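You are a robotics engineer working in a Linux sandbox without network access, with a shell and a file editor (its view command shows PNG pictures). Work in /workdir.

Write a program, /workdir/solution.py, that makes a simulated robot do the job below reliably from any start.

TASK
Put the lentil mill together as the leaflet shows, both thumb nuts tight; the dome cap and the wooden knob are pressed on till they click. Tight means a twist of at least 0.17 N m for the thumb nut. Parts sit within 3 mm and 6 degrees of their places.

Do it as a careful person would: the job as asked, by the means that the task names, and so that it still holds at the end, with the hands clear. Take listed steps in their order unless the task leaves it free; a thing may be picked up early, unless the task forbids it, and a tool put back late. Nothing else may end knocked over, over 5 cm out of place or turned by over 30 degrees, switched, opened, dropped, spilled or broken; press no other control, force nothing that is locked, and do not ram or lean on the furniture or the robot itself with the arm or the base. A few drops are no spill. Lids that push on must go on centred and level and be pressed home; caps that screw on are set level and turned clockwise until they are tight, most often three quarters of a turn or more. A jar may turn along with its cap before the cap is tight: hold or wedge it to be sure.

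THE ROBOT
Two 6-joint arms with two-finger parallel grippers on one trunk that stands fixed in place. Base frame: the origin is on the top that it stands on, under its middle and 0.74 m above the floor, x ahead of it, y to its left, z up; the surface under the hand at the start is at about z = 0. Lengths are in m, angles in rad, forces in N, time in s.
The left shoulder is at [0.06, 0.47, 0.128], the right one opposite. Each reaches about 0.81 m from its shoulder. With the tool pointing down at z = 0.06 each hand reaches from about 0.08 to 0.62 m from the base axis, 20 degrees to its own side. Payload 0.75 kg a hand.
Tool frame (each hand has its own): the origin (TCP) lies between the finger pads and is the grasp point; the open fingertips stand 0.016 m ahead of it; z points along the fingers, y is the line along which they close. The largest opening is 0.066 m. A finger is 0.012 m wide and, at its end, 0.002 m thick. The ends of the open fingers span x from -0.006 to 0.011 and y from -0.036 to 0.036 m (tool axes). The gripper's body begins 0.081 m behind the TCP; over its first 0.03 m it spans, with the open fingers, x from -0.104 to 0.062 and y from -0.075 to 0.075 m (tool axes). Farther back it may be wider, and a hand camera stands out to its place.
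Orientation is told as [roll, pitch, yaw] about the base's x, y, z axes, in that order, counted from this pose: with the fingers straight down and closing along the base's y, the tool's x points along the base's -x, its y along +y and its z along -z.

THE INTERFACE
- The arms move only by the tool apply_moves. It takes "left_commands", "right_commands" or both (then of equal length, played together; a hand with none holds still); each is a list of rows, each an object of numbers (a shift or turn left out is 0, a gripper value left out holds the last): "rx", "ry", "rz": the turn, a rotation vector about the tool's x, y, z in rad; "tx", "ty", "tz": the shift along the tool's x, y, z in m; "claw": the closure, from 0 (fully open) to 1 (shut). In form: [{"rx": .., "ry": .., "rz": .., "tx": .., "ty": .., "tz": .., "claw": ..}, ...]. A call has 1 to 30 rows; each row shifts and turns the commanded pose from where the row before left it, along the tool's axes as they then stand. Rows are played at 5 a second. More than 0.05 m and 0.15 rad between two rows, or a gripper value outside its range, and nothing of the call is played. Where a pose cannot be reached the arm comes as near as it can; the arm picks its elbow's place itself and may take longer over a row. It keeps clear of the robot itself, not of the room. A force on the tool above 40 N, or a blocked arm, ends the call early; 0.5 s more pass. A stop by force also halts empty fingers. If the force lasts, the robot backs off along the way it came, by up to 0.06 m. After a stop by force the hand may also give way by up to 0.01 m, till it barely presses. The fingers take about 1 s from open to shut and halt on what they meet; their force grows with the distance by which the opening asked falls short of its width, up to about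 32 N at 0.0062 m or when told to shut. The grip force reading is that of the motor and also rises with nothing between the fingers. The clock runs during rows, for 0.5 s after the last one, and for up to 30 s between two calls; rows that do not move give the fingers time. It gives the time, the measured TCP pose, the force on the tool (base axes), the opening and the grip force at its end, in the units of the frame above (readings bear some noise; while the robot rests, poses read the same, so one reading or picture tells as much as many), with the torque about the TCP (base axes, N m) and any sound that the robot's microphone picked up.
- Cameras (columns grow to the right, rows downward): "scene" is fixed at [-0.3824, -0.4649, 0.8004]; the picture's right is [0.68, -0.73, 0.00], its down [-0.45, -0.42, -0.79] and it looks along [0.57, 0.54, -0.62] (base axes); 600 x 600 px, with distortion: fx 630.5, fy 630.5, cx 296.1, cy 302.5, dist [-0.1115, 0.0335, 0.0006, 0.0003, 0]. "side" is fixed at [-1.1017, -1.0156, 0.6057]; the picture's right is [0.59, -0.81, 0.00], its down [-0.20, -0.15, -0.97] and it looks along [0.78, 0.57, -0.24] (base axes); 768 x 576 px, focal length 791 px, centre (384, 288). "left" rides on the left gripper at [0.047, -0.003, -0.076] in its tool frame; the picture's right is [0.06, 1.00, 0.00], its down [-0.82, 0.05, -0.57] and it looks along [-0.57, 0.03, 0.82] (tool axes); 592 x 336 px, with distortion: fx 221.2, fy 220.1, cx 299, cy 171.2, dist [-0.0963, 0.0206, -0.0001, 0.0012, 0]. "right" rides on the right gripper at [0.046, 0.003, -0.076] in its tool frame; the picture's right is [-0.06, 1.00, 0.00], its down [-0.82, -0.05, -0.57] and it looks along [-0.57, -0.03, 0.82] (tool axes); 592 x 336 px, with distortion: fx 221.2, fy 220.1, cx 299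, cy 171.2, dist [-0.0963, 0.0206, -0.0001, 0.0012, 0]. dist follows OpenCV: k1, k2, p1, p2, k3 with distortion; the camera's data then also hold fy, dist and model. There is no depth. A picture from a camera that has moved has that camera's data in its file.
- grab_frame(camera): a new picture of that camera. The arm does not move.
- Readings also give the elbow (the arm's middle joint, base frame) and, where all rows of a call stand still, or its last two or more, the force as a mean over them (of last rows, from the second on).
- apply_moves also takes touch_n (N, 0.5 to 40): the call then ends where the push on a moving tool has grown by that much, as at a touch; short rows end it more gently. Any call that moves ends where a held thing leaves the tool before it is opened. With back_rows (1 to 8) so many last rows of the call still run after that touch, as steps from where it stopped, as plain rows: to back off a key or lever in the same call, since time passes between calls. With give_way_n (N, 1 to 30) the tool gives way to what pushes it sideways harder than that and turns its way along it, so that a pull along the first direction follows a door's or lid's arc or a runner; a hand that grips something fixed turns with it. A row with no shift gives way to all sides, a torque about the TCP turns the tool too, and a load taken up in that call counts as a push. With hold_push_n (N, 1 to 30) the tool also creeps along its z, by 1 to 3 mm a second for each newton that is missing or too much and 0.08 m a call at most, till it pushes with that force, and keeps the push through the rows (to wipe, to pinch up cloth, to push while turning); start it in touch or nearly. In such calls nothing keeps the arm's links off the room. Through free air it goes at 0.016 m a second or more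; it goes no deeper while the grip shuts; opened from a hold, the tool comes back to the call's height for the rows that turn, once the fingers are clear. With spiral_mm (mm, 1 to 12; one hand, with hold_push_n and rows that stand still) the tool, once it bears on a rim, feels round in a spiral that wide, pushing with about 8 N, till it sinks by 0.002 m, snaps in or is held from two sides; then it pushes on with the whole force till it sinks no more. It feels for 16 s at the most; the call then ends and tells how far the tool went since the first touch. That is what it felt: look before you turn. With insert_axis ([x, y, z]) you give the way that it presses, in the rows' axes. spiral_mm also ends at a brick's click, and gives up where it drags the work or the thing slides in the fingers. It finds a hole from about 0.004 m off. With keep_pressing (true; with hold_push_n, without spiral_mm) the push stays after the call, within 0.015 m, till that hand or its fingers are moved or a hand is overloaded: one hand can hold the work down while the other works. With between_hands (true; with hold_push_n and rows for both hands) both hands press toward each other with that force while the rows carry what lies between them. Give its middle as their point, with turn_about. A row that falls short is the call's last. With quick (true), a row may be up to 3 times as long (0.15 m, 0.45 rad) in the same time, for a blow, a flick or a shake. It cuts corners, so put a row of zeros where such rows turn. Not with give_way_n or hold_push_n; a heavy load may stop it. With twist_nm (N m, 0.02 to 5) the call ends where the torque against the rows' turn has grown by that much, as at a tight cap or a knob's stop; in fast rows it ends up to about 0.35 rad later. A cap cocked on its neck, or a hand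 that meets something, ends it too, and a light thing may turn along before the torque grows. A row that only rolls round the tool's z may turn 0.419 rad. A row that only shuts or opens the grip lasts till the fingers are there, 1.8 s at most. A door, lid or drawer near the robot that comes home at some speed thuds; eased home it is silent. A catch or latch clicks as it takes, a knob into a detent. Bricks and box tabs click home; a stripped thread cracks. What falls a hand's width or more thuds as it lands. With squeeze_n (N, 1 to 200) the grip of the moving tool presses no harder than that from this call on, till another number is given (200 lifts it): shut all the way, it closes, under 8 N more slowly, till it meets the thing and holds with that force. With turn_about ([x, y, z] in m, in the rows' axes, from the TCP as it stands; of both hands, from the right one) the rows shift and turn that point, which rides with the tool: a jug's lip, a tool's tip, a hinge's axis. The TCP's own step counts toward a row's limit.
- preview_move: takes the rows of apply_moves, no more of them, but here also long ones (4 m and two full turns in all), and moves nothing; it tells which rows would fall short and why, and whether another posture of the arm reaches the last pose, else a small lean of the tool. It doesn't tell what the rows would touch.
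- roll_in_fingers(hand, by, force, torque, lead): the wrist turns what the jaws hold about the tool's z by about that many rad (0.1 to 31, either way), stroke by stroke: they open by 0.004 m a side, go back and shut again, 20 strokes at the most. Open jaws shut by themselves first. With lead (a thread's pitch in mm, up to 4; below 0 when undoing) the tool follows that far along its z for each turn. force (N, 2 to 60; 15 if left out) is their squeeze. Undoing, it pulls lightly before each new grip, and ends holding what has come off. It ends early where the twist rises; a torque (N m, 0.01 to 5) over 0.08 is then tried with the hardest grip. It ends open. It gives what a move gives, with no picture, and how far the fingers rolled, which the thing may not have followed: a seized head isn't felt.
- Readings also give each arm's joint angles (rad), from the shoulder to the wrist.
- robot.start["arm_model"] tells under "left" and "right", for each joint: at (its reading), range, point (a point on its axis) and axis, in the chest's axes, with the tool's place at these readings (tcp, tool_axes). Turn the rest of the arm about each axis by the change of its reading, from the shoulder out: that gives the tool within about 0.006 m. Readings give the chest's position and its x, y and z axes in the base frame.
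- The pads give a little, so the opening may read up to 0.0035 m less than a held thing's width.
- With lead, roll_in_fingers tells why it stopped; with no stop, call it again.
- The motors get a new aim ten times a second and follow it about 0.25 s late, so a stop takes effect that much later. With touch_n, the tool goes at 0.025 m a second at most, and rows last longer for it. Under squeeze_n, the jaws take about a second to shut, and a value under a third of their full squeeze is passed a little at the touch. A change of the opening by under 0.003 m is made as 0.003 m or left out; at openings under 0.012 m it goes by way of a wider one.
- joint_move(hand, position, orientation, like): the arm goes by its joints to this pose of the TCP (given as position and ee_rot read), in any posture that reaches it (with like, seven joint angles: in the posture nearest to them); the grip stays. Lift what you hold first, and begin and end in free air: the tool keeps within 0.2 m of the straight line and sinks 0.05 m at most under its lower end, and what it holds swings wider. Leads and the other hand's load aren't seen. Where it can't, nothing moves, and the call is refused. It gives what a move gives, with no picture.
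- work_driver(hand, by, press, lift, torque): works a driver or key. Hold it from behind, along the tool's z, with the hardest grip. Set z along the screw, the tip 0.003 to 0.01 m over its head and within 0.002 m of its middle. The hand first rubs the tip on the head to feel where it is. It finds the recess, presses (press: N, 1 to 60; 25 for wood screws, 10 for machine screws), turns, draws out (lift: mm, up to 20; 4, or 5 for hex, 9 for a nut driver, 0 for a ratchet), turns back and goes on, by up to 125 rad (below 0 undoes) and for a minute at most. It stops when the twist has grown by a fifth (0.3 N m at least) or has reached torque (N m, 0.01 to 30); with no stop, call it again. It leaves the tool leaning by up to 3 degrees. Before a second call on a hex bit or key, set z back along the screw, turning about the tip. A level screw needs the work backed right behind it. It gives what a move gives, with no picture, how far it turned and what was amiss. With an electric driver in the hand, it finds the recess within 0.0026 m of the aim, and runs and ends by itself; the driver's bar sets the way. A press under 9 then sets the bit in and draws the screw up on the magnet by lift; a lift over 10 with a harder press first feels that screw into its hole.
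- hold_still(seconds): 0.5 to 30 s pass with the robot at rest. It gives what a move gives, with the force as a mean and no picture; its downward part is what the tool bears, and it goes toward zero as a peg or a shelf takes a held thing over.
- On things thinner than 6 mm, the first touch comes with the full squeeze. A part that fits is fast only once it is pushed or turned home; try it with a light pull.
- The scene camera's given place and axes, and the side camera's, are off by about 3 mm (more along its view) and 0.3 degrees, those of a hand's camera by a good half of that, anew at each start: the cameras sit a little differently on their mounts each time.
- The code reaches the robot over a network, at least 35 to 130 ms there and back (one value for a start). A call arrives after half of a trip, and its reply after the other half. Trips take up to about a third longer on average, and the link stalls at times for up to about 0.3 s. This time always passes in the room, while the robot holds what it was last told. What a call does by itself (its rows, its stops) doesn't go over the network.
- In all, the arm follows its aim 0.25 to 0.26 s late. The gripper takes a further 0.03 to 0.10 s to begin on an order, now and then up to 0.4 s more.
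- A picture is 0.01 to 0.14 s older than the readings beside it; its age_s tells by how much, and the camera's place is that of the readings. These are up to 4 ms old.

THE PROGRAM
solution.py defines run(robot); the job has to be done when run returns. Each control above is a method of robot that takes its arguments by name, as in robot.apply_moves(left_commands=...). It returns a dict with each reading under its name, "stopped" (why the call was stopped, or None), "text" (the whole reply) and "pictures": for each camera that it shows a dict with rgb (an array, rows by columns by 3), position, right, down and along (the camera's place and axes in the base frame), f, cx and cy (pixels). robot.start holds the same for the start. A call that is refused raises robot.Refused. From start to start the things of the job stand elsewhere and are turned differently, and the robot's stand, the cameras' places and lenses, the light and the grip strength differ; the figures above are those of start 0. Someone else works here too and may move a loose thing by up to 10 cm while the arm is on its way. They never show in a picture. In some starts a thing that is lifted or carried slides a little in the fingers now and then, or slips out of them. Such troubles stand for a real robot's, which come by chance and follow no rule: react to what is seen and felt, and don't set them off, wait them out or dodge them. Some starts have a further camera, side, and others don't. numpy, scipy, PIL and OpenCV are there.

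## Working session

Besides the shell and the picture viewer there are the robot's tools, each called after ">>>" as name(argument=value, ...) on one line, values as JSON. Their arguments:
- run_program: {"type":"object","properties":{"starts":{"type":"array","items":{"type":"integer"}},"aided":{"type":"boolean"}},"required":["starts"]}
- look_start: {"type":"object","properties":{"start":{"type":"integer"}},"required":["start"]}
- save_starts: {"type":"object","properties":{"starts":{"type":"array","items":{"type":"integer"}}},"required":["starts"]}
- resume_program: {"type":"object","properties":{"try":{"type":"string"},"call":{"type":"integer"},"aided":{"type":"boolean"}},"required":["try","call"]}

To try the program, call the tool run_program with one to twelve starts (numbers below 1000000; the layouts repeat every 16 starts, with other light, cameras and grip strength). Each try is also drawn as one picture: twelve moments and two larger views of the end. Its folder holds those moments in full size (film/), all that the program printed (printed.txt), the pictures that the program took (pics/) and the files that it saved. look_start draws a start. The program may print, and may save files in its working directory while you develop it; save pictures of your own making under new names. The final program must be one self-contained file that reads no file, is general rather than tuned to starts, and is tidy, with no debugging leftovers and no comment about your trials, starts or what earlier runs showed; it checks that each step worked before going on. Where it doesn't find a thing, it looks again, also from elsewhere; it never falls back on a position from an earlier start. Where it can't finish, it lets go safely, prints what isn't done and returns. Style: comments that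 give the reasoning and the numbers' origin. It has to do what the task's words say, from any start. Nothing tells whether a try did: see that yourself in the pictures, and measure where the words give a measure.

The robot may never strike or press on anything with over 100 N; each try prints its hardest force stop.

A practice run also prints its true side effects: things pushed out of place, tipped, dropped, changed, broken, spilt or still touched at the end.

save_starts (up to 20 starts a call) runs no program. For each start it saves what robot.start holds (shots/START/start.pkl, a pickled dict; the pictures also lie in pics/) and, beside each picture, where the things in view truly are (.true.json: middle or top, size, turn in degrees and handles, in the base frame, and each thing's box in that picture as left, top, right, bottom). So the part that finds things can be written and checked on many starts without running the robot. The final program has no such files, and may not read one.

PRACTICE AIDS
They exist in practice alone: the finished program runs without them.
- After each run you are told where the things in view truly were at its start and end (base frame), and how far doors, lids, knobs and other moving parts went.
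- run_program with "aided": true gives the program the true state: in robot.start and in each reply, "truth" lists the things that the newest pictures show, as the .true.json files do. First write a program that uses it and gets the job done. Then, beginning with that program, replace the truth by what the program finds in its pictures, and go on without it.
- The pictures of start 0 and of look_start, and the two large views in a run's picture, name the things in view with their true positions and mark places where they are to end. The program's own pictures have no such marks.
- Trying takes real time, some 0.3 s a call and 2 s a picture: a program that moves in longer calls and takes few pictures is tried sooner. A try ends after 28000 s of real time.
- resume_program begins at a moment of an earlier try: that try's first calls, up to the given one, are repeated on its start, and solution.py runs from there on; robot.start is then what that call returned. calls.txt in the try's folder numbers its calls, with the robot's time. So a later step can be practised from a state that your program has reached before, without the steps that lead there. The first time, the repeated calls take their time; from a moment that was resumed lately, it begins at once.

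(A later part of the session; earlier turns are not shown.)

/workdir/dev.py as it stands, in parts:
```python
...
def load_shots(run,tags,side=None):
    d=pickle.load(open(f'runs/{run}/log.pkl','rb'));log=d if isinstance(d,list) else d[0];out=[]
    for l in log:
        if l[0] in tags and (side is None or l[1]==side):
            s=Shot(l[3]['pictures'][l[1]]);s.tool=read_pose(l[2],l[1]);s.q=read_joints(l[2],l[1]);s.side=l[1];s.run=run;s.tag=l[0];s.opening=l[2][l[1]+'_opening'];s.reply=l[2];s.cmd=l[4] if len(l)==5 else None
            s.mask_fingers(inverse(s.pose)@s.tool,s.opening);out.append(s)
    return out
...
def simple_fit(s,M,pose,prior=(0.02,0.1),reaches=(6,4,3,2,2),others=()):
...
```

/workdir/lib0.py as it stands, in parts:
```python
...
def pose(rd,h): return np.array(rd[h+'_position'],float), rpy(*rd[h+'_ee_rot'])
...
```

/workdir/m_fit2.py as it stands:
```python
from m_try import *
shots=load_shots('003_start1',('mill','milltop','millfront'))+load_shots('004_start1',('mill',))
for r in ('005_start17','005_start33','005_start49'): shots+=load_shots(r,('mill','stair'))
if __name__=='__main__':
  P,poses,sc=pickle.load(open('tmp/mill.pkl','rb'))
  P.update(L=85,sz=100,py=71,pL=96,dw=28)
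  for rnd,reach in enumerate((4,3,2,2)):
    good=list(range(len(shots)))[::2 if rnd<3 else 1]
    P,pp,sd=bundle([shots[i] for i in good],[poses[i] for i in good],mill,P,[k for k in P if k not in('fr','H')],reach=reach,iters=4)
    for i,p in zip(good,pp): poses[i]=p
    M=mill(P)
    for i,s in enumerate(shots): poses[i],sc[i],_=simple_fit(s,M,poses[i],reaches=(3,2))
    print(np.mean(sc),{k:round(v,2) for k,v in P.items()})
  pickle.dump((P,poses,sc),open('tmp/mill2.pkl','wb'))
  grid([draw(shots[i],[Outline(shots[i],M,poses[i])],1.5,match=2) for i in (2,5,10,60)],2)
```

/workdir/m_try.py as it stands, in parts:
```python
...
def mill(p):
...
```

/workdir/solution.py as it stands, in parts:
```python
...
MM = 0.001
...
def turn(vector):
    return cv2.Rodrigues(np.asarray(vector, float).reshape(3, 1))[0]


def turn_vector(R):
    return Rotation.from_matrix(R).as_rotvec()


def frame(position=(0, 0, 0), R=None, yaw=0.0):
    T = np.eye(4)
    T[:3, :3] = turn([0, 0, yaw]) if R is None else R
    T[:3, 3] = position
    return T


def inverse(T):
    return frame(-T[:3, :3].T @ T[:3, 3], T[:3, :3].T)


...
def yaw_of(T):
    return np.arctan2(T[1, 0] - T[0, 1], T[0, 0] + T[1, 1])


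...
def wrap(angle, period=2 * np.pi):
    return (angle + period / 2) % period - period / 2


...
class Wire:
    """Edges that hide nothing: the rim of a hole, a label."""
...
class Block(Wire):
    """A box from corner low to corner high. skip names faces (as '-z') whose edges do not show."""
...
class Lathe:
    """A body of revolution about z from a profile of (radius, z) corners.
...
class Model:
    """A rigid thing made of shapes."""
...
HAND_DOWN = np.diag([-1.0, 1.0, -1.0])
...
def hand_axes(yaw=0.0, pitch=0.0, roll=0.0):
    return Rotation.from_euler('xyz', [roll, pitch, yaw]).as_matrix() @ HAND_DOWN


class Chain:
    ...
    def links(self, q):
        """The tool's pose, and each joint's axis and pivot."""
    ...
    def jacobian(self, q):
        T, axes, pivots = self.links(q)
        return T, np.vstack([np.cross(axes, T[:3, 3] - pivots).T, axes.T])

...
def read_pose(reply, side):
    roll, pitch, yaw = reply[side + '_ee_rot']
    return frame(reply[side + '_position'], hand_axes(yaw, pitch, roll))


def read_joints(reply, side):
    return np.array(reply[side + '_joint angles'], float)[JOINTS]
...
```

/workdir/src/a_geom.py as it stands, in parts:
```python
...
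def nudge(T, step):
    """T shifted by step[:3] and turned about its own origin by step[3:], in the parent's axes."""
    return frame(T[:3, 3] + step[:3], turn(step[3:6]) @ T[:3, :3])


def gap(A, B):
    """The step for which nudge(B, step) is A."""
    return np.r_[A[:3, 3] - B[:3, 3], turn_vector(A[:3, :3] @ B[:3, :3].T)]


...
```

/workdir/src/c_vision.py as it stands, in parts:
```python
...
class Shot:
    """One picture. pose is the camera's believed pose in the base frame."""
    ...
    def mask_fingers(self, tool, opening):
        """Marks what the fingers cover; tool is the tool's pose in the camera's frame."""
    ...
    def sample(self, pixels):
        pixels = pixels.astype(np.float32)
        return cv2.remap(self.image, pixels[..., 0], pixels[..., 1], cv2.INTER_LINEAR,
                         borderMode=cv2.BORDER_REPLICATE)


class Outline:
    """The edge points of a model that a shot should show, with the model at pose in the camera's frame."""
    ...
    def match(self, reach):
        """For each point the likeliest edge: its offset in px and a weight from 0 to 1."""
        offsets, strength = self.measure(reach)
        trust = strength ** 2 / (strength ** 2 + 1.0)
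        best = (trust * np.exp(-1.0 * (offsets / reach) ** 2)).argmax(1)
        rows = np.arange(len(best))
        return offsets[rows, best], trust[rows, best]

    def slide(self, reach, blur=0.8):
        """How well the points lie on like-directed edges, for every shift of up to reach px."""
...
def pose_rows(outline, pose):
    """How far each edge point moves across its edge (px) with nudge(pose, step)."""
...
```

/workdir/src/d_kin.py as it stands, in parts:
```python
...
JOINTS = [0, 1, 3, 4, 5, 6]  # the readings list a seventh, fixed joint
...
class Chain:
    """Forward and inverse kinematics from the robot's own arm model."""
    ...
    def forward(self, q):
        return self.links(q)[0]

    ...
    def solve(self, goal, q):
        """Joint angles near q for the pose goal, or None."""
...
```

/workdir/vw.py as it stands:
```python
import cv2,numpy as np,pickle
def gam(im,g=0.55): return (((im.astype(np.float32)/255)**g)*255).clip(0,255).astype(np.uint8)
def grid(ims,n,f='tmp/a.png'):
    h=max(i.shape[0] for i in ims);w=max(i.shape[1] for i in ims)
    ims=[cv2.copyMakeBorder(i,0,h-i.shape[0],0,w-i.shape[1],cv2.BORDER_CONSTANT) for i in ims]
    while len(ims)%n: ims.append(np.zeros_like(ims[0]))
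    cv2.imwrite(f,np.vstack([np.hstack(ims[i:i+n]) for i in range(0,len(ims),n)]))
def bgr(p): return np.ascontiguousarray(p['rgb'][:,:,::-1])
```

```bash
cd /workdir
cat > src/b_models.py <<'E'

# ----------------------------------------------------------------------------
# The mill and its parts (mm). Each frame has z up from the thing's foot. The
# mill's x runs from the drawer's side to the back, its y along the two studs.
# ----------------------------------------------------------------------------

DECK = 65.0     # top of the wooden body
STUD_Y = 70.0   # studs to either side of the spindle
POST_TOP = DECK + 20


def mill_model():
    shapes = [
        Block((-52, -85, 8), (52, 85, DECK), skip=('-z',), bore=20),
        Block((-62, -97, 0), (62, 97, 8), skip=('+z',), pitch=6),
        Lathe([(42, DECK), (17.8, DECK), (17.8, DECK - 20)], rims=[0, 1], pitch=2.5),
        Lathe([(33, DECK), (33, DECK + 8), (26.05, DECK + 8), (26.05, DECK)], rims=[1, 2], slot=5, pitch=2.5),
        Lathe([(9, DECK - 10), (5.3, DECK - 10)]),
        Wire([(-52.3, y, DECK + z) for y, z in ((22.2, -16.5), (22.2, -4), (-22.2, -4), (-22.2, -16.5))], pitch=2.5),
        Wire([(-52, y, z) for y, z in ((31, 8), (31, DECK - 24.3), (-31, DECK - 24.3), (-31, 8))], False, 2.5)]
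    for side in (-1, 1):
        shapes.append(Lathe([(10.9, DECK), (8.85, DECK + 4), (8.9, POST_TOP), (3, POST_TOP), (3, DECK + 34.8),
                             (0, DECK + 34.8)], rims=[0, 2, 4], place=frame((0, side * STUD_Y * MM, 0))))
        shapes += [Wire([(end * 32.6, side * 5, DECK + 8), (end * 25.6, side * 5, DECK + 8)], False)
                   for end in (-1, 1)]
    return Model(*shapes)


MILL = mill_model()
E
cat > mill_all.py <<'E'
from dev import *
out={}
for k in range(16):
    d=pickle.load(open(f'shots/{k}/start.pkl','rb'));best=[]
    for cam in('scene','side'):
        if cam not in d['pictures']: continue
        s=Shot(d['pictures'][cam]);r=[]
        for y in np.arange(-0.3,0.31,0.075):
            p=inverse(s.pose)@frame((0.35,0.1,0),yaw=y);o=Outline(s,MILL,p);m=o.slide(70);j,i=np.unravel_index(m.argmax(),m.shape)
            J=pose_rows(o,p)[:,:3]@s.pose[:3,:3].T;t=np.linalg.lstsq(J[:,:2],o.normals@[i-70,j-70],rcond=None)[0];r.append((m.max(),y,t))
        c,y,t=max(r,key=lambda x:x[0]);p=inverse(s.pose)@frame((0.35+t[0],0.1+t[1],0),yaw=y)
        B=np.kron(np.eye(2),s.pose[:3,:3]);W=B.T@np.diag([1e2,1e2,1e9,1e7,1e7,10])@B
        p,sc,o=simple_fit(s,MILL,p,W);T=s.pose@p;best.append(f'{cam} {c:.2f} {sc:.2f} {T[:2,3]*1000} {np.degrees(yaw_of(T)):.1f} dL {np.hypot(T[0,3]-.06,T[1,3]-.47):.3f} dR {np.hypot(T[0,3]-.06,T[1,3]+.47):.3f}')
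    print(k,best[0],len(best))
E
python3 mill_all.py
```

```text
0 scene 0.50 0.71 [346.312 123.062] -0.1 dL 0.450 dR 0.659 2
1 scene 0.47 0.64 [350.099  73.199] -0.3 dL 0.492 dR 0.616 2
2 scene 0.48 0.59 [340.268  63.244] 0.1 dL 0.494 dR 0.602 2
3 scene 0.50 0.68 [345.535  72.447] 0.2 dL 0.489 dR 0.613 2
4 scene 0.49 0.64 [349.785  80.944] 0.1 dL 0.485 dR 0.623 2
5 scene 0.49 0.70 [347.365  73.959] 0.1 dL 0.489 dR 0.615 2
6 scene 0.51 0.61 [344.121  65.991] -0.0 dL 0.494 dR 0.607 2
7 scene 0.44 0.62 [335.276  75.292] 0.5 dL 0.481 dR 0.611 2
8 scene 0.35 0.64 [347.583 180.189] -0.1 dL 0.408 dR 0.711 2
9 scene 0.48 0.64 [347.41   68.372] 0.2 dL 0.494 dR 0.610 2
10 scene 0.51 0.62 [357.032  77.403] -0.5 dL 0.492 dR 0.623 2
11 scene 0.54 0.63 [351.277  70.698] -0.1 dL 0.494 dR 0.614 2
12 scene 0.50 0.63 [346.122  70.738] 0.3 dL 0.491 dR 0.612 2
13 scene 0.30 0.50 [343.161  65.075] -0.2 dL 0.494 dR 0.605 2
14 scene 0.52 0.66 [345.702 128.119] 0.1 dL 0.446 dR 0.663 2
15 scene 0.53 0.66 [349.677  66.478] -0.3 dL 0.497 dR 0.610 2
```

```bash
cd /workdir
cat > bias.py <<'E'
from m_fit2 import *
P,poses,sc=pickle.load(open('tmp/mill2.pkl','rb'))
M=mill(P)
for g in (1.0,1.5,2.2):
  out=[]
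  for run,side in (('004_start1','left'),('004_start1','right'),('005_start17','left'),('005_start33','left'),('005_start49','left')):
    X=[];Y=[]
    for s,p in list(zip(shots,poses))[::2]:
        if s.run!=run or s.side!=side: continue
        keep=s.image;s.image=cv2.GaussianBlur(((s.rgb/255.)**g*255*(3**(g-1))).astype(np.float32),(0,0),0.6)
        o=Outline(s,M,p);d,w=o.match(2);s.image=keep
        a=s.sample((o.pixels+2*o.normals)[None])[0].mean(1);b=s.sample((o.pixels-2*o.normals)[None])[0].mean(1)
        c=(a-b)/(a+b+5);k=(w>0.6)&(np.abs(d)<1);X+=list(c[k]);Y+=list(d[k])
    X=np.array(X);Y=np.array(Y);k=X@Y/(X@X);out.append((round(k,3),round(np.std(Y-k*X),3)))
  print(g,np.array(out).T)
E
python3 bias.py
```

```text
1.0 [[-0.112  0.003  0.062  0.057 -0.14 ]
 [ 0.259  0.27   0.265  0.243  0.3  ]]
1.5 [[0.162 0.178 0.232 0.238 0.192]
 [0.264 0.275 0.263 0.243 0.297]]
2.2 [[0.421 0.338 0.399 0.401 0.493]
 [0.27  0.285 0.272 0.253 0.297]]
```

```bash
cd /workdir; cat > noise.py <<'E'
from dev import *
st=pickle.load(open('shots/1/start.pkl','rb'));C=Chain(st,'left')
for run,tag in (('005_start17','finger'),('005_start17','stair'),('005_start17','mill'),('004_start1','mill')):
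    S=load_shots(run,(tag,),'left');CT=[inverse(s.tool)@s.pose for s in S];cam=nudge(CT[0],np.mean([gap(c,CT[0]) for c in CT],0))
    qc=np.array([C.solve(s.pose@inverse(cam),s.q) for s in S]);qp=np.array([C.solve(s.tool,s.q) for s in S]);qj=np.array([s.q for s in S])
    e=np.array([gap(s.pose@inverse(cam),s.tool) for s in S]);e2=np.array([gap(s.pose@inverse(cam),C.forward(s.q)) for s in S])
    print(tag,'cam-pose',e.std(0)*1e3,'cam-joints',e2.std(0)*1e3,'dq',(qc-qj).std(0)*1e3)
    if tag=='finger': print(np.array([np.r_[s.pose[:3,3],s.tool[:3,3],s.q] for s in S])*1e3)
log,fr,st=pickle.load(open('runs/005_start17/log.pkl','rb'))
q=np.array([f[2]['left_joint angles'] for f in fr if f[0]=='stair'])[:,JOINTS];print(((q-q[0])*1e3).T.round().astype(int))
E
python3 noise.py
```

```text
finger cam-pose [0.058 0.182 0.118 0.328 0.5   0.691] cam-joints [0.186 0.183 0.191 0.49  0.46  0.58 ] dq [0.418 0.451 0.829 0.589 0.557 1.007]
[[ 359.4  196.3  263.7  448.4  197.6  251.9  860.     7.  1733.  -833.   913.  1218. ]
 [ 360.3  196.4  263.2  449.2  198.3  251.6  860.     7.  1737.  -843.   911.  1229. ]
 [ 360.2  196.4  262.6  449.2  197.9  251.3  860.     7.  1738.  -841.   908.  1229. ]
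 [ 360.3  196.2  262.1  449.2  197.7  250.6  859.     7.  1740.  -840.   904.  1229. ]
 [ 360.6  197.3  261.9  449.6  199.5  250.6  859.     7.  1740.  -845.   911.  1232. ]
 [ 360.4  197.1  261.8  449.4  199.5  250.3  859.     7.  1740.  -843.   911.  1230. ]
 [ 360.2  197.4  261.5  449.1  199.4  249.9  859.     7.  1740.  -841.   911.  1230. ]]
stair cam-pose [0.08  0.169 0.14  0.499 0.554 0.742] cam-joints [0.341 0.236 0.336 0.791 0.911 0.988] dq [0.689 0.709 0.737 0.593 0.643 0.695]
mill cam-pose [0.472 0.377 0.351 1.594 1.368 2.029] cam-joints [0.541 0.455 0.465 1.63  1.475 2.329] dq [0.955 1.393 2.628 1.491 2.151 1.847]
mill cam-pose [0.473 0.294 0.237 0.995 0.814 0.665] cam-joints [0.448 0.383 0.439 1.027 0.922 0.756] dq [0.912 1.105 1.908 1.057 1.332 1.135]
[[  0   2   4   7  11  13  16  18  23  28  28  28  28  28  28  27  21  21  20  14  13   6   4   0  -1  -5  -7 -10 -12 -17 -20 -22 -22 -22 -22 -22 -20 -17 -13 -13  -7  -5  -1]
 [  0   0   3   7  10  16  17  24  26  26  33  33  33  33  33  35  33  33  33  33  28  28  21  21  21  14  10   7   7   3   0  -2  -3  -3  -5  -5  -5  -5  -5  -5  -5   0   3]
 [  0   3   3   3   3  -4  -6 -11 -13 -13 -23 -23 -23 -25 -25 -21 -20 -20  -6  -6  -4  -4   3   3   3  10  12  14  14  19  24  24  26  27  27  27  27  27  27  19  19  12   7]
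 [  0   0   8   8  10  13  19  22  22  22  26  31  31  31  22  22  22  15  10  10   8   8   3  -2  -4  -6  -9 -13 -16 -16 -18 -21 -21 -21 -21 -20 -13 -13 -13  -6  -6  -4  -2]
 [  0  -4   2   3   5  12  12  17  17  17  28  28  28  28  26  14  14  14   3   7   2   2  -9  -5  -5 -16 -16 -16 -16 -26 -28 -28 -28 -28 -28 -30 -18 -21 -21 -11 -12  -5  -2]
 [  0   0   2   6   9  11  13  16  20  25  27  27  27  27  27  25  20  20  16   9   7   2   0  -3  -5  -8 -10 -14 -15 -22 -26 -28 -29 -29 -29 -28 -26 -22 -19 -19 -14 -10  -5]]
```

```bash
cd /workdir; cat >> src/c_vision.py <<'E'


def belief(shot, shift, spin, axes=None):
    """Prior information for a pose in the camera's frame, from its spread along the base's (or other) axes."""
    spread = np.r_[np.broadcast_to(shift, 3), np.broadcast_to(spin, 3)]
    B = np.kron(np.eye(2), shot.pose[:3, :3] if axes is None else axes)
    return B.T @ np.diag(spread ** -2.0) @ B


class Sight:
    """A model fitted to a shot, starting from pose (camera's frame) and drawn toward prior by info.

    score is the share of the expected edges that the picture bears out.
    """

    def __init__(self, shot, model, pose, info, prior=None, others=(), reaches=(4, 3, 2, 2)):
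        prior = pose if prior is None else prior
        self.shot, self.model, self.score, self.count = shot, model, 0.0, 0
        self.pose, self.info, self.pull = pose, np.zeros((6, 6)), np.zeros(6)
        for reach in reaches:
            outline = Outline(shot, model, self.pose, others)
            if len(outline.points) < 12:
                self.score = 0.0
                return
            offsets, trust = outline.match(reach)
            J, step = pose_rows(outline, self.pose), np.zeros(6)
            # Edges scatter by 0.25 px, but neighbours err alike: each counts as good to 1 px only.
            for width in (reach, reach / 2, reach / 3):
                weight = trust / (1 + ((offsets - J @ step) / width) ** 2) ** 2
                self.info = J.T @ (J * weight[:, None])
                step = np.linalg.solve(self.info + info, J.T @ (weight * offsets) - info @ gap(self.pose, prior))
            self.pose = nudge(self.pose, step)
            left = offsets - J @ step
            self.pull = J.T @ (weight * left)
            self.score, self.count = float(np.mean(trust * np.exp(-(left / 0.7) ** 2))), len(left)

    @property
    def place(self):
        return self.shot.pose @ self.pose


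def seek(shot, model, guesses, info, reach, others=(), tries=2):
    """Slides each guess (base frame) over the shot by up to reach px, and fits the best few."""
    found = []
    for guess in guesses:
        pose = inverse(shot.pose) @ guess
        outline = Outline(shot, model, pose, others)
        if len(outline.points) >= 12:
            scores = outline.slide(reach)
            row, column = np.unravel_index(scores.argmax(), scores.shape)
            found.append((scores[row, column], outline, pose, np.array([column, row]) - reach))
    sights = []
    for _, outline, pose, shift in sorted(found, key=lambda f: -f[0])[:tries]:
        J = pose_rows(outline, pose)
        step = np.linalg.solve(J.T @ J + info, J.T @ (outline.normals @ shift))
        sights.append(Sight(shot, model, nudge(pose, step), info, pose, others))
    return max(sights, key=lambda s: s.score, default=None)
E
cat > src/e_rig.py <<'E'

# ----------------------------------------------------------------------------
# Calibration: the mill is screwed down, so it serves as the yardstick for the
# joints' zero errors, their sag and the seat of each hand's camera.
# ----------------------------------------------------------------------------

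SIDES = ('left', 'right')


class Rig:
    """True poses from joint readings, and the mill's pose, refined with each sight of the mill."""

    # Per arm: 6 zero errors (told as 2 to 6 degrees in all), sag of shoulder, elbow
    # and wrist (rad per N m), the camera's shift and turn. Then the mill's x, y, z, yaw.
    ARM_SPREAD = np.r_[np.radians([1.5, 1, 1, 3, 1.5, 3]), 0.001, 0.002, 0.01, [2 * MM] * 3, np.radians([0.2] * 3)]
    SPREAD = np.r_[ARM_SPREAD, ARM_SPREAD, 0.02, 0.02, 0.003, 0.1]

    def __init__(self, start):
        self.chains = {side: Chain(start, side) for side in SIDES}
        self.mounts = {side: inverse(self.chains[side].tool) @ Shot(start['pictures'][side]).pose for side in SIDES}
        self.x = np.zeros(len(self.SPREAD))
        self.mill_guess = None
        self.sights = []

    def errors(self, side):
        return self.x[15 * SIDES.index(side):][:15]

    @property
    def mill(self):
        return nudge(self.mill_guess, np.r_[self.x[30:33], 0, 0, self.x[33]])

    def sag_rows(self, side, q):
        """Each joint's turn per unit of the three sags, under the weights of a light arm's links."""
        T, axes, pivots = self.chains[side].links(q)
        centres = [(pivots[1] + pivots[2]) / 2, (pivots[2] + pivots[4]) / 2, 0.6 * pivots[4] + 0.4 * T[:3, 3]]
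        rows = np.zeros((6, 3))
        for joint, link in ((1, 0), (2, 1), (3, 2), (4, 2)):
            lever = (np.array(centres[link:]) - pivots[joint]).sum(0)
            rows[joint, link] = 7.0 * (lever[0] * axes[joint][1] - lever[1] * axes[joint][0])
        return rows

    def offsets(self, side, q):
        errors = self.errors(side)
        return errors[:6] + self.sag_rows(side, q) @ errors[6:9]

    def tool(self, side, q):
        return self.chains[side].forward(q + self.offsets(side, q))

    def mount(self, side):
        return nudge(self.mounts[side], self.errors(side)[9:])

    def joints_for(self, side, goal, near):
        """The readings at which the tool truly is at goal, or None."""
        q = self.chains[side].solve(goal, near + self.offsets(side, near))
        return None if q is None else q - self.offsets(side, q - self.errors(side)[:6])

    def place(self, shot):
        """Gives a hand camera's shot its true pose by the present calibration."""
        shot.tool = self.tool(shot.side, shot.q)
        shot.pose = shot.tool @ self.mount(shot.side)
        shot.mask_fingers(inverse(self.mount(shot.side)), shot.opening)

    def learn(self, sight):
        shot = sight.shot
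        # A single posture strays from the model by about 0.15 mm and 0.05 degrees.
        stray = np.diag(np.r_[[0.15 * MM] * 3, np.radians([0.05] * 3)] ** 2)
        info = np.linalg.solve(np.eye(6) + sight.info @ stray, sight.info)
        self.sights.append((shot.side, shot.q, self.sag_rows(shot.side, shot.q), sight.pose, info))
        for rounds in range(4 if len(self.sights) < 12 else 2):
            H, g = np.diag(self.SPREAD ** -2.0), -self.x / self.SPREAD ** 2
            for side, q, sag, seen, info in self.sights:
                miss, J = self.compare(side, q, sag, seen)
                weight = 1 / (1 + miss @ info @ miss / 30) if rounds else 1 / (1 + miss @ info @ miss / 30) ** 0.5
                H += weight * J.T @ info @ J
                g += weight * J.T @ info @ miss
            self.x += np.linalg.solve(H, g)

    def compare(self, side, q, sag, seen):
        """The mill as seen less the mill as expected (camera's frame), and how the latter moves with x."""
        errors, mill = self.errors(side), self.mill
        tool, axes, pivots = self.chains[side].links(q + errors[:6] + sag @ errors[6:9])
        camera = tool @ self.mount(side)
        origin, R = mill[:3, 3], tool[:3, :3]
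        joints = np.vstack([np.cross(axes, origin - pivots).T, axes.T])
        J = np.zeros((6, len(self.x)))
        J[:, 15 * SIDES.index(side):][:, :15] = -np.hstack([
            joints, joints @ sag, np.vstack([R, 0 * R]), np.vstack([np.cross(R.T, origin - camera[:3, 3]).T, R])])
        J[[0, 1, 2, 5], [30, 31, 32, 33]] = 1
        return gap(seen, inverse(camera) @ mill), np.kron(np.eye(2), camera[:3, :3].T) @ J
E
cat > src/f_arm.py <<'E'

# ----------------------------------------------------------------------------
# Moving an arm
# ----------------------------------------------------------------------------

class Trouble(Exception):
    """A step did not go as it should."""


FULL_OPENING = 0.066
# The joints stick until their aim lies this far (rad) to either side of them,
BAND = np.array([4.5, 12.0, 7.0, 3.0, 3.0, 5.0]) * 1e-3
# counted from this offset, which makes up for the arm's droop.
DROOP = np.array([0.0, -9.0, 5.0, 0.0, -3.0, 0.0]) * 1e-3


class Arm:
    """One arm. Goals are true poses; aim is the commanded pose, in the terms of the readings."""

    def __init__(self, robot, side, rig):
        self.robot, self.side, self.rig, self.chain = robot, side, rig, rig.chains[side]
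        self.aim = self.chain.tool
        self.aim_known = True
        self.note(robot.start)
        self.aim_q = self.q

    def note(self, reply):
        self.reply = reply
        joints = read_joints(reply, self.side)
        q = self.chain.solve(read_pose(reply, self.side), joints)
        self.q = q if q is not None and np.abs(q - joints).max() < 0.02 else joints
        self.opening = reply[self.side + '_opening']
        self.force = np.array(reply.get(self.side + '_mean force', reply[self.side + '_wrist_force']), float)

    @property
    def pose(self):
        return self.rig.tool(self.side, self.q)

    def joints_for(self, goal, near=None):
        """Readings for a true pose, elbow up and wrist not flipped, or None if out of reach."""
        if near is None:
            away = goal[:3, 3] - 0.2 * goal[:3, 2] - self.chain.shoulder
            bearing = np.arctan2(away[1], away[0])
            near = np.array([bearing * self.chain.axes[0][2], 0.2, 1.5, 0.0, 1.4, 0.0])
            spin = self.chain.jacobian(near)[1][5, 5]
            near[5] = np.sign(spin) * wrap(yaw_of(goal @ frame(R=HAND_DOWN)) - bearing)
        q = self.rig.joints_for(self.side, goal, near)
        low, high = self.chain.range.T
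        # The arm is straight at an elbow reading of 0.2; near that it is too weak outward.
        good = q is not None and (q > low + 0.06).all() and (q < high - 0.06).all() and q[2] > 0.5 and q[4] > 0.15
        return q if good else None

    def play(self, path, width=None, **options):
        """Sends the aim through path (joint readings), one row each. Tells whether it got through."""
        for first in range(0, len(path), 30):
            rows = []
            for q in path[first:first + 30]:
                aim = self.chain.forward(q)
                step = inverse(self.aim) @ aim
                row = dict(zip(('tx', 'ty', 'tz', 'rx', 'ry', 'rz'),
                               map(float, np.r_[step[:3, 3], turn_vector(step[:3, :3])])))
                if width is not None:
                    row['claw'] = float(np.clip(1 - width / FULL_OPENING, 0, 1))
                rows.append(row)
                self.aim, self.aim_q = aim, q
            self.note(self.robot.apply_moves(**{self.side + '_commands': rows}, **options))
            if self.reply['stopped'] or 'out of reach' in self.reply['text']:
                self.lose_aim()
                return False
        return True

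    def lose_aim(self):
        """After a call that moved the aim by itself: it lies about where the arm is."""
        self.aim_q = self.q
        self.aim, self.aim_known = self.chain.forward(self.q), False

    def pace(self, path, speed):
        """Rows along a path of joint readings: at most speed (m/s), eased at both ends."""
        path = np.array([self.aim_q] + list(path))
        poses = [self.chain.forward(q) for q in path]
        steps = np.array([gap(b, a) for a, b in zip(poses, poses[1:])])
        # In rows: 5 a second, each turning 0.13 rad at most (the limit is 0.15).
        length = np.r_[0, np.cumsum(np.maximum(np.linalg.norm(steps[:, :3], axis=1) / (speed / 5),
                                               np.linalg.norm(steps[:, 3:], axis=1) / 0.13) + 1e-9)]
        whole = max(1, int(np.ceil(length[-1])))
        shares = np.cumsum([0.5] + [1.0] * (whole - 1) + [0.35, 0.15] if whole > 1 else [0.7, 0.3])
        return np.array([np.interp(shares / shares[-1] * length[-1], length, column) for column in path.T]).T

    def swing(self, q, speed=0.2, width=None, rest=1):
        """Goes to the readings q in a straight line of the joints."""
        path = np.linspace(self.aim_q, q + DROOP, 12)[1:]
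        return self.play(list(self.pace(path, speed)) + [path[-1]] * rest, width)

    def look(self):
        shot = Shot(self.robot.grab_frame(camera=self.side)['pictures'][self.side])
        q = self.chain.solve(shot.pose @ inverse(self.rig.mounts[self.side]), self.q)
        self.q = self.q if q is None else q
        shot.side, shot.q, shot.opening = self.side, self.q, self.opening
        self.rig.place(shot)
        return shot
E
cat > devlog.py <<'E'

import pickle, time
np.set_printoptions(suppress=True,precision=1,linewidth=200)
_LOG=open('dev.txt','w');_SH=[]
def log(*a):
    print(*[(round(float(x),3) if isinstance(x,float) else x) for x in a],file=_LOG,flush=True)
def keep(shot,tag,**kw):
    d={k:getattr(shot,k,None) for k in('focal','centre','dist','pose','side','q','opening','tool')};d.update(kw,tag=tag,png=cv2.imencode('.png',shot.rgb)[1])
    with open('shots.pkl','ab') as f: pickle.dump(d,f)
E
cat > e5.py <<'E'
def run(robot):
    rig=Rig(robot.start);L=Arm(robot,'left',rig);R=Arm(robot,'right',rig)
    def go(a,G,**kw):
        q=a.joints_for(G)
        if q is None: log('unreachable',a.side,G[:3,3]*1000);return False
        ok=a.swing(q,**kw)
        if not ok:
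            log('short',a.reply['stopped'],a.reply['text'][-300:]);r=robot.joint_move(hand=a.side,position=a.reply[a.side+'_position'],orientation=a.reply[a.side+'_ee_rot']);a.aim=read_pose(a.reply,a.side);a.note(r)
        return ok
    park={'left':frame((0.3,0.47,0.3),hand_axes()),'right':frame((0.3,-0.5,0.3),hand_axes())}
    go(L,park['left']);go(R,park['right'])
    r=robot.grab_frame(camera='scene');sc=Shot(r['pictures']['scene']);keep(sc,'scene');truth=r['truth']
    s=seek(sc,MILL,[frame((0.35,0.1,0),yaw=y) for y in(-0.07,0,0.07)],belief(sc,(1,1,1e-4),(1e-4,1e-4,0.2)),80)
    rig.mill_guess=frame(s.place[:3,3]*[1,1,0],yaw=yaw_of(s.place));log('mill',s.score,s.place[:3,3]*1000)
    def sight(a,tag):
        shot=a.look();first=sum(x[0]==a.side for x in rig.sights)
        G=[rig.mill] if first>1 else [shot.pose@nudge(inverse(shot.pose)@rig.mill,np.r_[0,0,0,0,0,k]) for k in(-0.07,0,0.07)]
        s=seek(shot,MILL,G,belief(shot,0.02,0.06),45 if first<3 else 15)
        if s: log(tag,a.side,s.score,s.count,gap(s.place,rig.mill)*1000)
        if s and s.score>0.45 and s.count>200: rig.learn(s)
        keep(shot,tag)
    def view(a,yaw,pitch,dist,roll=0):
        Rm=hand_axes(yaw,pitch,roll);p=rig.mill[:3,3]+[0,0,0.06]-Rm@np.array([-0.27,0,0.96])*dist-Rm@np.array([0.047,0,-0.076])
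        if go(a,frame(p,Rm),rest=2): sight(a,'mill')
    for v in ((-0.8,0,0.24),(0.4,0,0.2),(0.2,-0.5,0.22),(-1.0,-0.55,0.26),(-2.2,-0.1,0.2),(-2.9,0,0.18),(-1.4,0.3,0.16),(-0.6,0,0.15)): view(L,*v)
    for x in (0.47,0.36,0.24,0.12):
        if go(L,frame((x,0.25,0.25),hand_axes(0,0 if x>0.2 else 0.15)),rest=2): sight(L,'survey')
    go(L,park['left'])
    for x in (0.12,0.24,0.35,0.44):
        if go(R,frame((x,-0.17,0.25),hand_axes(0,0 if x>0.2 else 0.15)),rest=2): sight(R,'survey')
    for v in ((1.1,-0.5,0.26),(1.9,-0.5,0.26,-0.3),(0.3,-0.4,0.26,0.4),(1.1,-0.8,0.22)): view(R,*v)
    go(R,park['right'])
    log('rig',np.degrees(rig.x[:6]),np.degrees(rig.x[15:21]),rig.x[9:12]*1e3,rig.x[24:27]*1e3,rig.mill[:3,3]*1e3)
    for a in (L,R):
      for t in truth:
        if 'size' not in t or any(k in t['name'] for k in('box','tin','gun','leaflet','block')): continue
        c=np.array(t['centre']);d=c-a.chain.shoulder;mine=np.hypot(*(c-L.chain.shoulder)[:2])<0.56 and c[1]>-0.03
        if mine!=(a is L): continue
        near=np.abs(c-rig.mill[:3,3])[:2];b=np.arctan2(d[1],d[0]);top=t['foot_top_z'][1]
        crowded=(near[0]<0.17 and near[1]<0.2) or np.hypot(*c[:2])<0.2
        for yaw,pitch,dist in ((b,0,0.075),(b+1.4,0,0.035),(b-1.2,0,0.03),(b,-0.6,0.03)):
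            if crowded and pitch: continue
            Rm=hand_axes(yaw,pitch);p=np.r_[c[:2],top]-Rm[:,2]*dist+Rm[:,0]*-0.005
            if crowded: p[2]=max(p[2],0.06 if near[0]>0.1 or near[1]>0.14 else 0.13)
            if a.joints_for(frame(p,Rm)) is None: continue
            if np.linalg.norm(p[:2]-a.pose[:2,3])>0.05 or crowded:
                up=a.pose.copy();up[2,3]=max(0.15,up[2,3]);go(a,up,rest=0);go(a,frame([p[0],p[1],max(0.15,p[2])],Rm),rest=0)
            if go(a,frame(p,Rm),rest=2): keep(a.look(),t['name'],truth=t)
      up=a.pose.copy();up[2,3]=max(0.15,up[2,3]);go(a,up);go(a,park[a.side])
    pickle.dump(dict(x=rig.x,mill=rig.mill,truth=truth,start=robot.start),open('rig.pkl','wb'))
E
cat src/[a-f]_*.py devlog.py e5.py > solution.py; python3 -c "
exec(open('solution.py').read())
st=pickle.load(open('shots/1/start.pkl','rb'));rig=Rig(st)
class Rb: start=st
for side in SIDES:
    a=Arm(Rb,side,rig)
    for y in(-2.9,-1,0,1,2): print(a.joints_for(frame((0.3,0.1 if side=='left' else -0.1,0.15),hand_axes(y))))
"; rm dev.txt
```

```text
[ 1.   0.3  1.4 -0.   1.4 -1.9]
[ 1.   0.3  1.4  0.   1.4 -0. ]
[1.  0.3 1.4 0.  1.4 1. ]
[1.  0.3 1.4 0.  1.4 2. ]
None
[ 1.   0.3  1.4 -0.   1.4 -2.4]
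[1.  0.3 1.4 0.  1.4 2. ]
[1.  0.3 1.4 0.  1.4 1. ]
[ 1.   0.3  1.4  0.   1.4 -0. ]
[ 1.   0.3  1.4 -0.   1.4 -1. ]
```

```bash
cd /workdir && ls && wc -l src/*.py && cat e5.py devlog.py
```

```text
bias.py
dev.py
devlog.py
e1.py
e2.py
e3.py
e4.py
e5.py
fing1.py
fr1.py
fr2.py
k_fit.py
kin0.py
lib0.py
lib1.py
m_fit.py
m_fit2.py
m_try.py
mill_all.py
mill_xy.py
noise.py
pics
runs
shots
solution.py
src
start0
tab.py
tmp
vw.py
  204 src/a_geom.py
   29 src/b_models.py
  190 src/c_vision.py
   64 src/d_kin.py
   89 src/e_rig.py
  100 src/f_arm.py
  676 total
def run(robot):
    rig=Rig(robot.start);L=Arm(robot,'left',rig);R=Arm(robot,'right',rig)
    def go(a,G,**kw):
        q=a.joints_for(G)
        if q is None: log('unreachable',a.side,G[:3,3]*1000);return False
        ok=a.swing(q,**kw)
        if not ok:
            log('short',a.reply['stopped'],a.reply['text'][-300:]);r=robot.joint_move(hand=a.side,position=a.reply[a.side+'_position'],orientation=a.reply[a.side+'_ee_rot']);a.aim=read_pose(a.reply,a.side);a.note(r)
        return ok
    park={'left':frame((0.3,0.47,0.3),hand_axes()),'right':frame((0.3,-0.5,0.3),hand_axes())}
    go(L,park['left']);go(R,park['right'])
    r=robot.grab_frame(camera='scene');sc=Shot(r['pictures']['scene']);keep(sc,'scene');truth=r['truth']
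    s=seek(sc,MILL,[frame((0.35,0.1,0),yaw=y) for y in(-0.07,0,0.07)],belief(sc,(1,1,1e-4),(1e-4,1e-4,0.2)),80)
    rig.mill_guess=frame(s.place[:3,3]*[1,1,0],yaw=yaw_of(s.place));log('mill',s.score,s.place[:3,3]*1000)
    def sight(a,tag):
        shot=a.look();first=sum(x[0]==a.side for x in rig.sights)
        G=[rig.mill] if first>1 else [shot.pose@nudge(inverse(shot.pose)@rig.mill,np.r_[0,0,0,0,0,k]) for k in(-0.07,0,0.07)]
        s=seek(shot,MILL,G,belief(shot,0.02,0.06),45 if first<3 else 15)
        if s: log(tag,a.side,s.score,s.count,gap(s.place,rig.mill)*1000)
        if s and s.score>0.45 and s.count>200: rig.learn(s)
        keep(shot,tag)
    def view(a,yaw,pitch,dist,roll=0):
        Rm=hand_axes(yaw,pitch,roll);p=rig.mill[:3,3]+[0,0,0.06]-Rm@np.array([-0.27,0,0.96])*dist-Rm@np.array([0.047,0,-0.076])
        if go(a,frame(p,Rm),rest=2): sight(a,'mill')
    for v in ((-0.8,0,0.24),(0.4,0,0.2),(0.2,-0.5,0.22),(-1.0,-0.55,0.26),(-2.2,-0.1,0.2),(-2.9,0,0.18),(-1.4,0.3,0.16),(-0.6,0,0.15)): view(L,*v)
    for x in (0.47,0.36,0.24,0.12):
        if go(L,frame((x,0.25,0.25),hand_axes(0,0 if x>0.2 else 0.15)),rest=2): sight(L,'survey')
    go(L,park['left'])
    for x in (0.12,0.24,0.35,0.44):
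        if go(R,frame((x,-0.17,0.25),hand_axes(0,0 if x>0.2 else 0.15)),rest=2): sight(R,'survey')
    for v in ((1.1,-0.5,0.26),(1.9,-0.5,0.26,-0.3),(0.3,-0.4,0.26,0.4),(1.1,-0.8,0.22)): view(R,*v)
    go(R,park['right'])
    log('rig',np.degrees(rig.x[:6]),np.degrees(rig.x[15:21]),rig.x[9:12]*1e3,rig.x[24:27]*1e3,rig.mill[:3,3]*1e3)
    for a in (L,R):
      for t in truth:
        if 'size' not in t or any(k in t['name'] for k in('box','tin','gun','leaflet','block')): continue
        c=np.array(t['centre']);d=c-a.chain.shoulder;mine=np.hypot(*(c-L.chain.shoulder)[:2])<0.56 and c[1]>-0.03
        if mine!=(a is L): continue
        near=np.abs(c-rig.mill[:3,3])[:2];b=np.arctan2(d[1],d[0]);top=t['foot_top_z'][1]
        crowded=(near[0]<0.17 and near[1]<0.2) or np.hypot(*c[:2])<0.2
        for yaw,pitch,dist in ((b,0,0.075),(b+1.4,0,0.035),(b-1.2,0,0.03),(b,-0.6,0.03)):
            if crowded and pitch: continue
            Rm=hand_axes(yaw,pitch);p=np.r_[c[:2],top]-Rm[:,2]*dist+Rm[:,0]*-0.005
            if crowded: p[2]=max(p[2],0.06 if near[0]>0.1 or near[1]>0.14 else 0.13)
            if a.joints_for(frame(p,Rm)) is None: continue
            if np.linalg.norm(p[:2]-a.pose[:2,3])>0.05 or crowded:
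                up=a.pose.copy();up[2,3]=max(0.15,up[2,3]);go(a,up,rest=0);go(a,frame([p[0],p[1],max(0.15,p[2])],Rm),rest=0)
            if go(a,frame(p,Rm),rest=2): keep(a.look(),t['name'],truth=t)
      up=a.pose.copy();up[2,3]=max(0.15,up[2,3]);go(a,up);go(a,park[a.side])
    pickle.dump(dict(x=rig.x,mill=rig.mill,truth=truth,start=robot.start),open('rig.pkl','wb'))

import pickle, time
np.set_printoptions(suppress=True,precision=1,linewidth=200)
_LOG=open('dev.txt','w');_SH=[]
def log(*a):
    print(*[(round(float(x),3) if isinstance(x,float) else x) for x in a],file=_LOG,flush=True)
def keep(shot,tag,**kw):
    d={k:getattr(shot,k,None) for k in('focal','centre','dist','pose','side','q','opening','tool')};d.update(kw,tag=tag,png=cv2.imencode('.png',shot.rgb)[1])
    with open('shots.pkl','ab') as f: pickle.dump(d,f)
```

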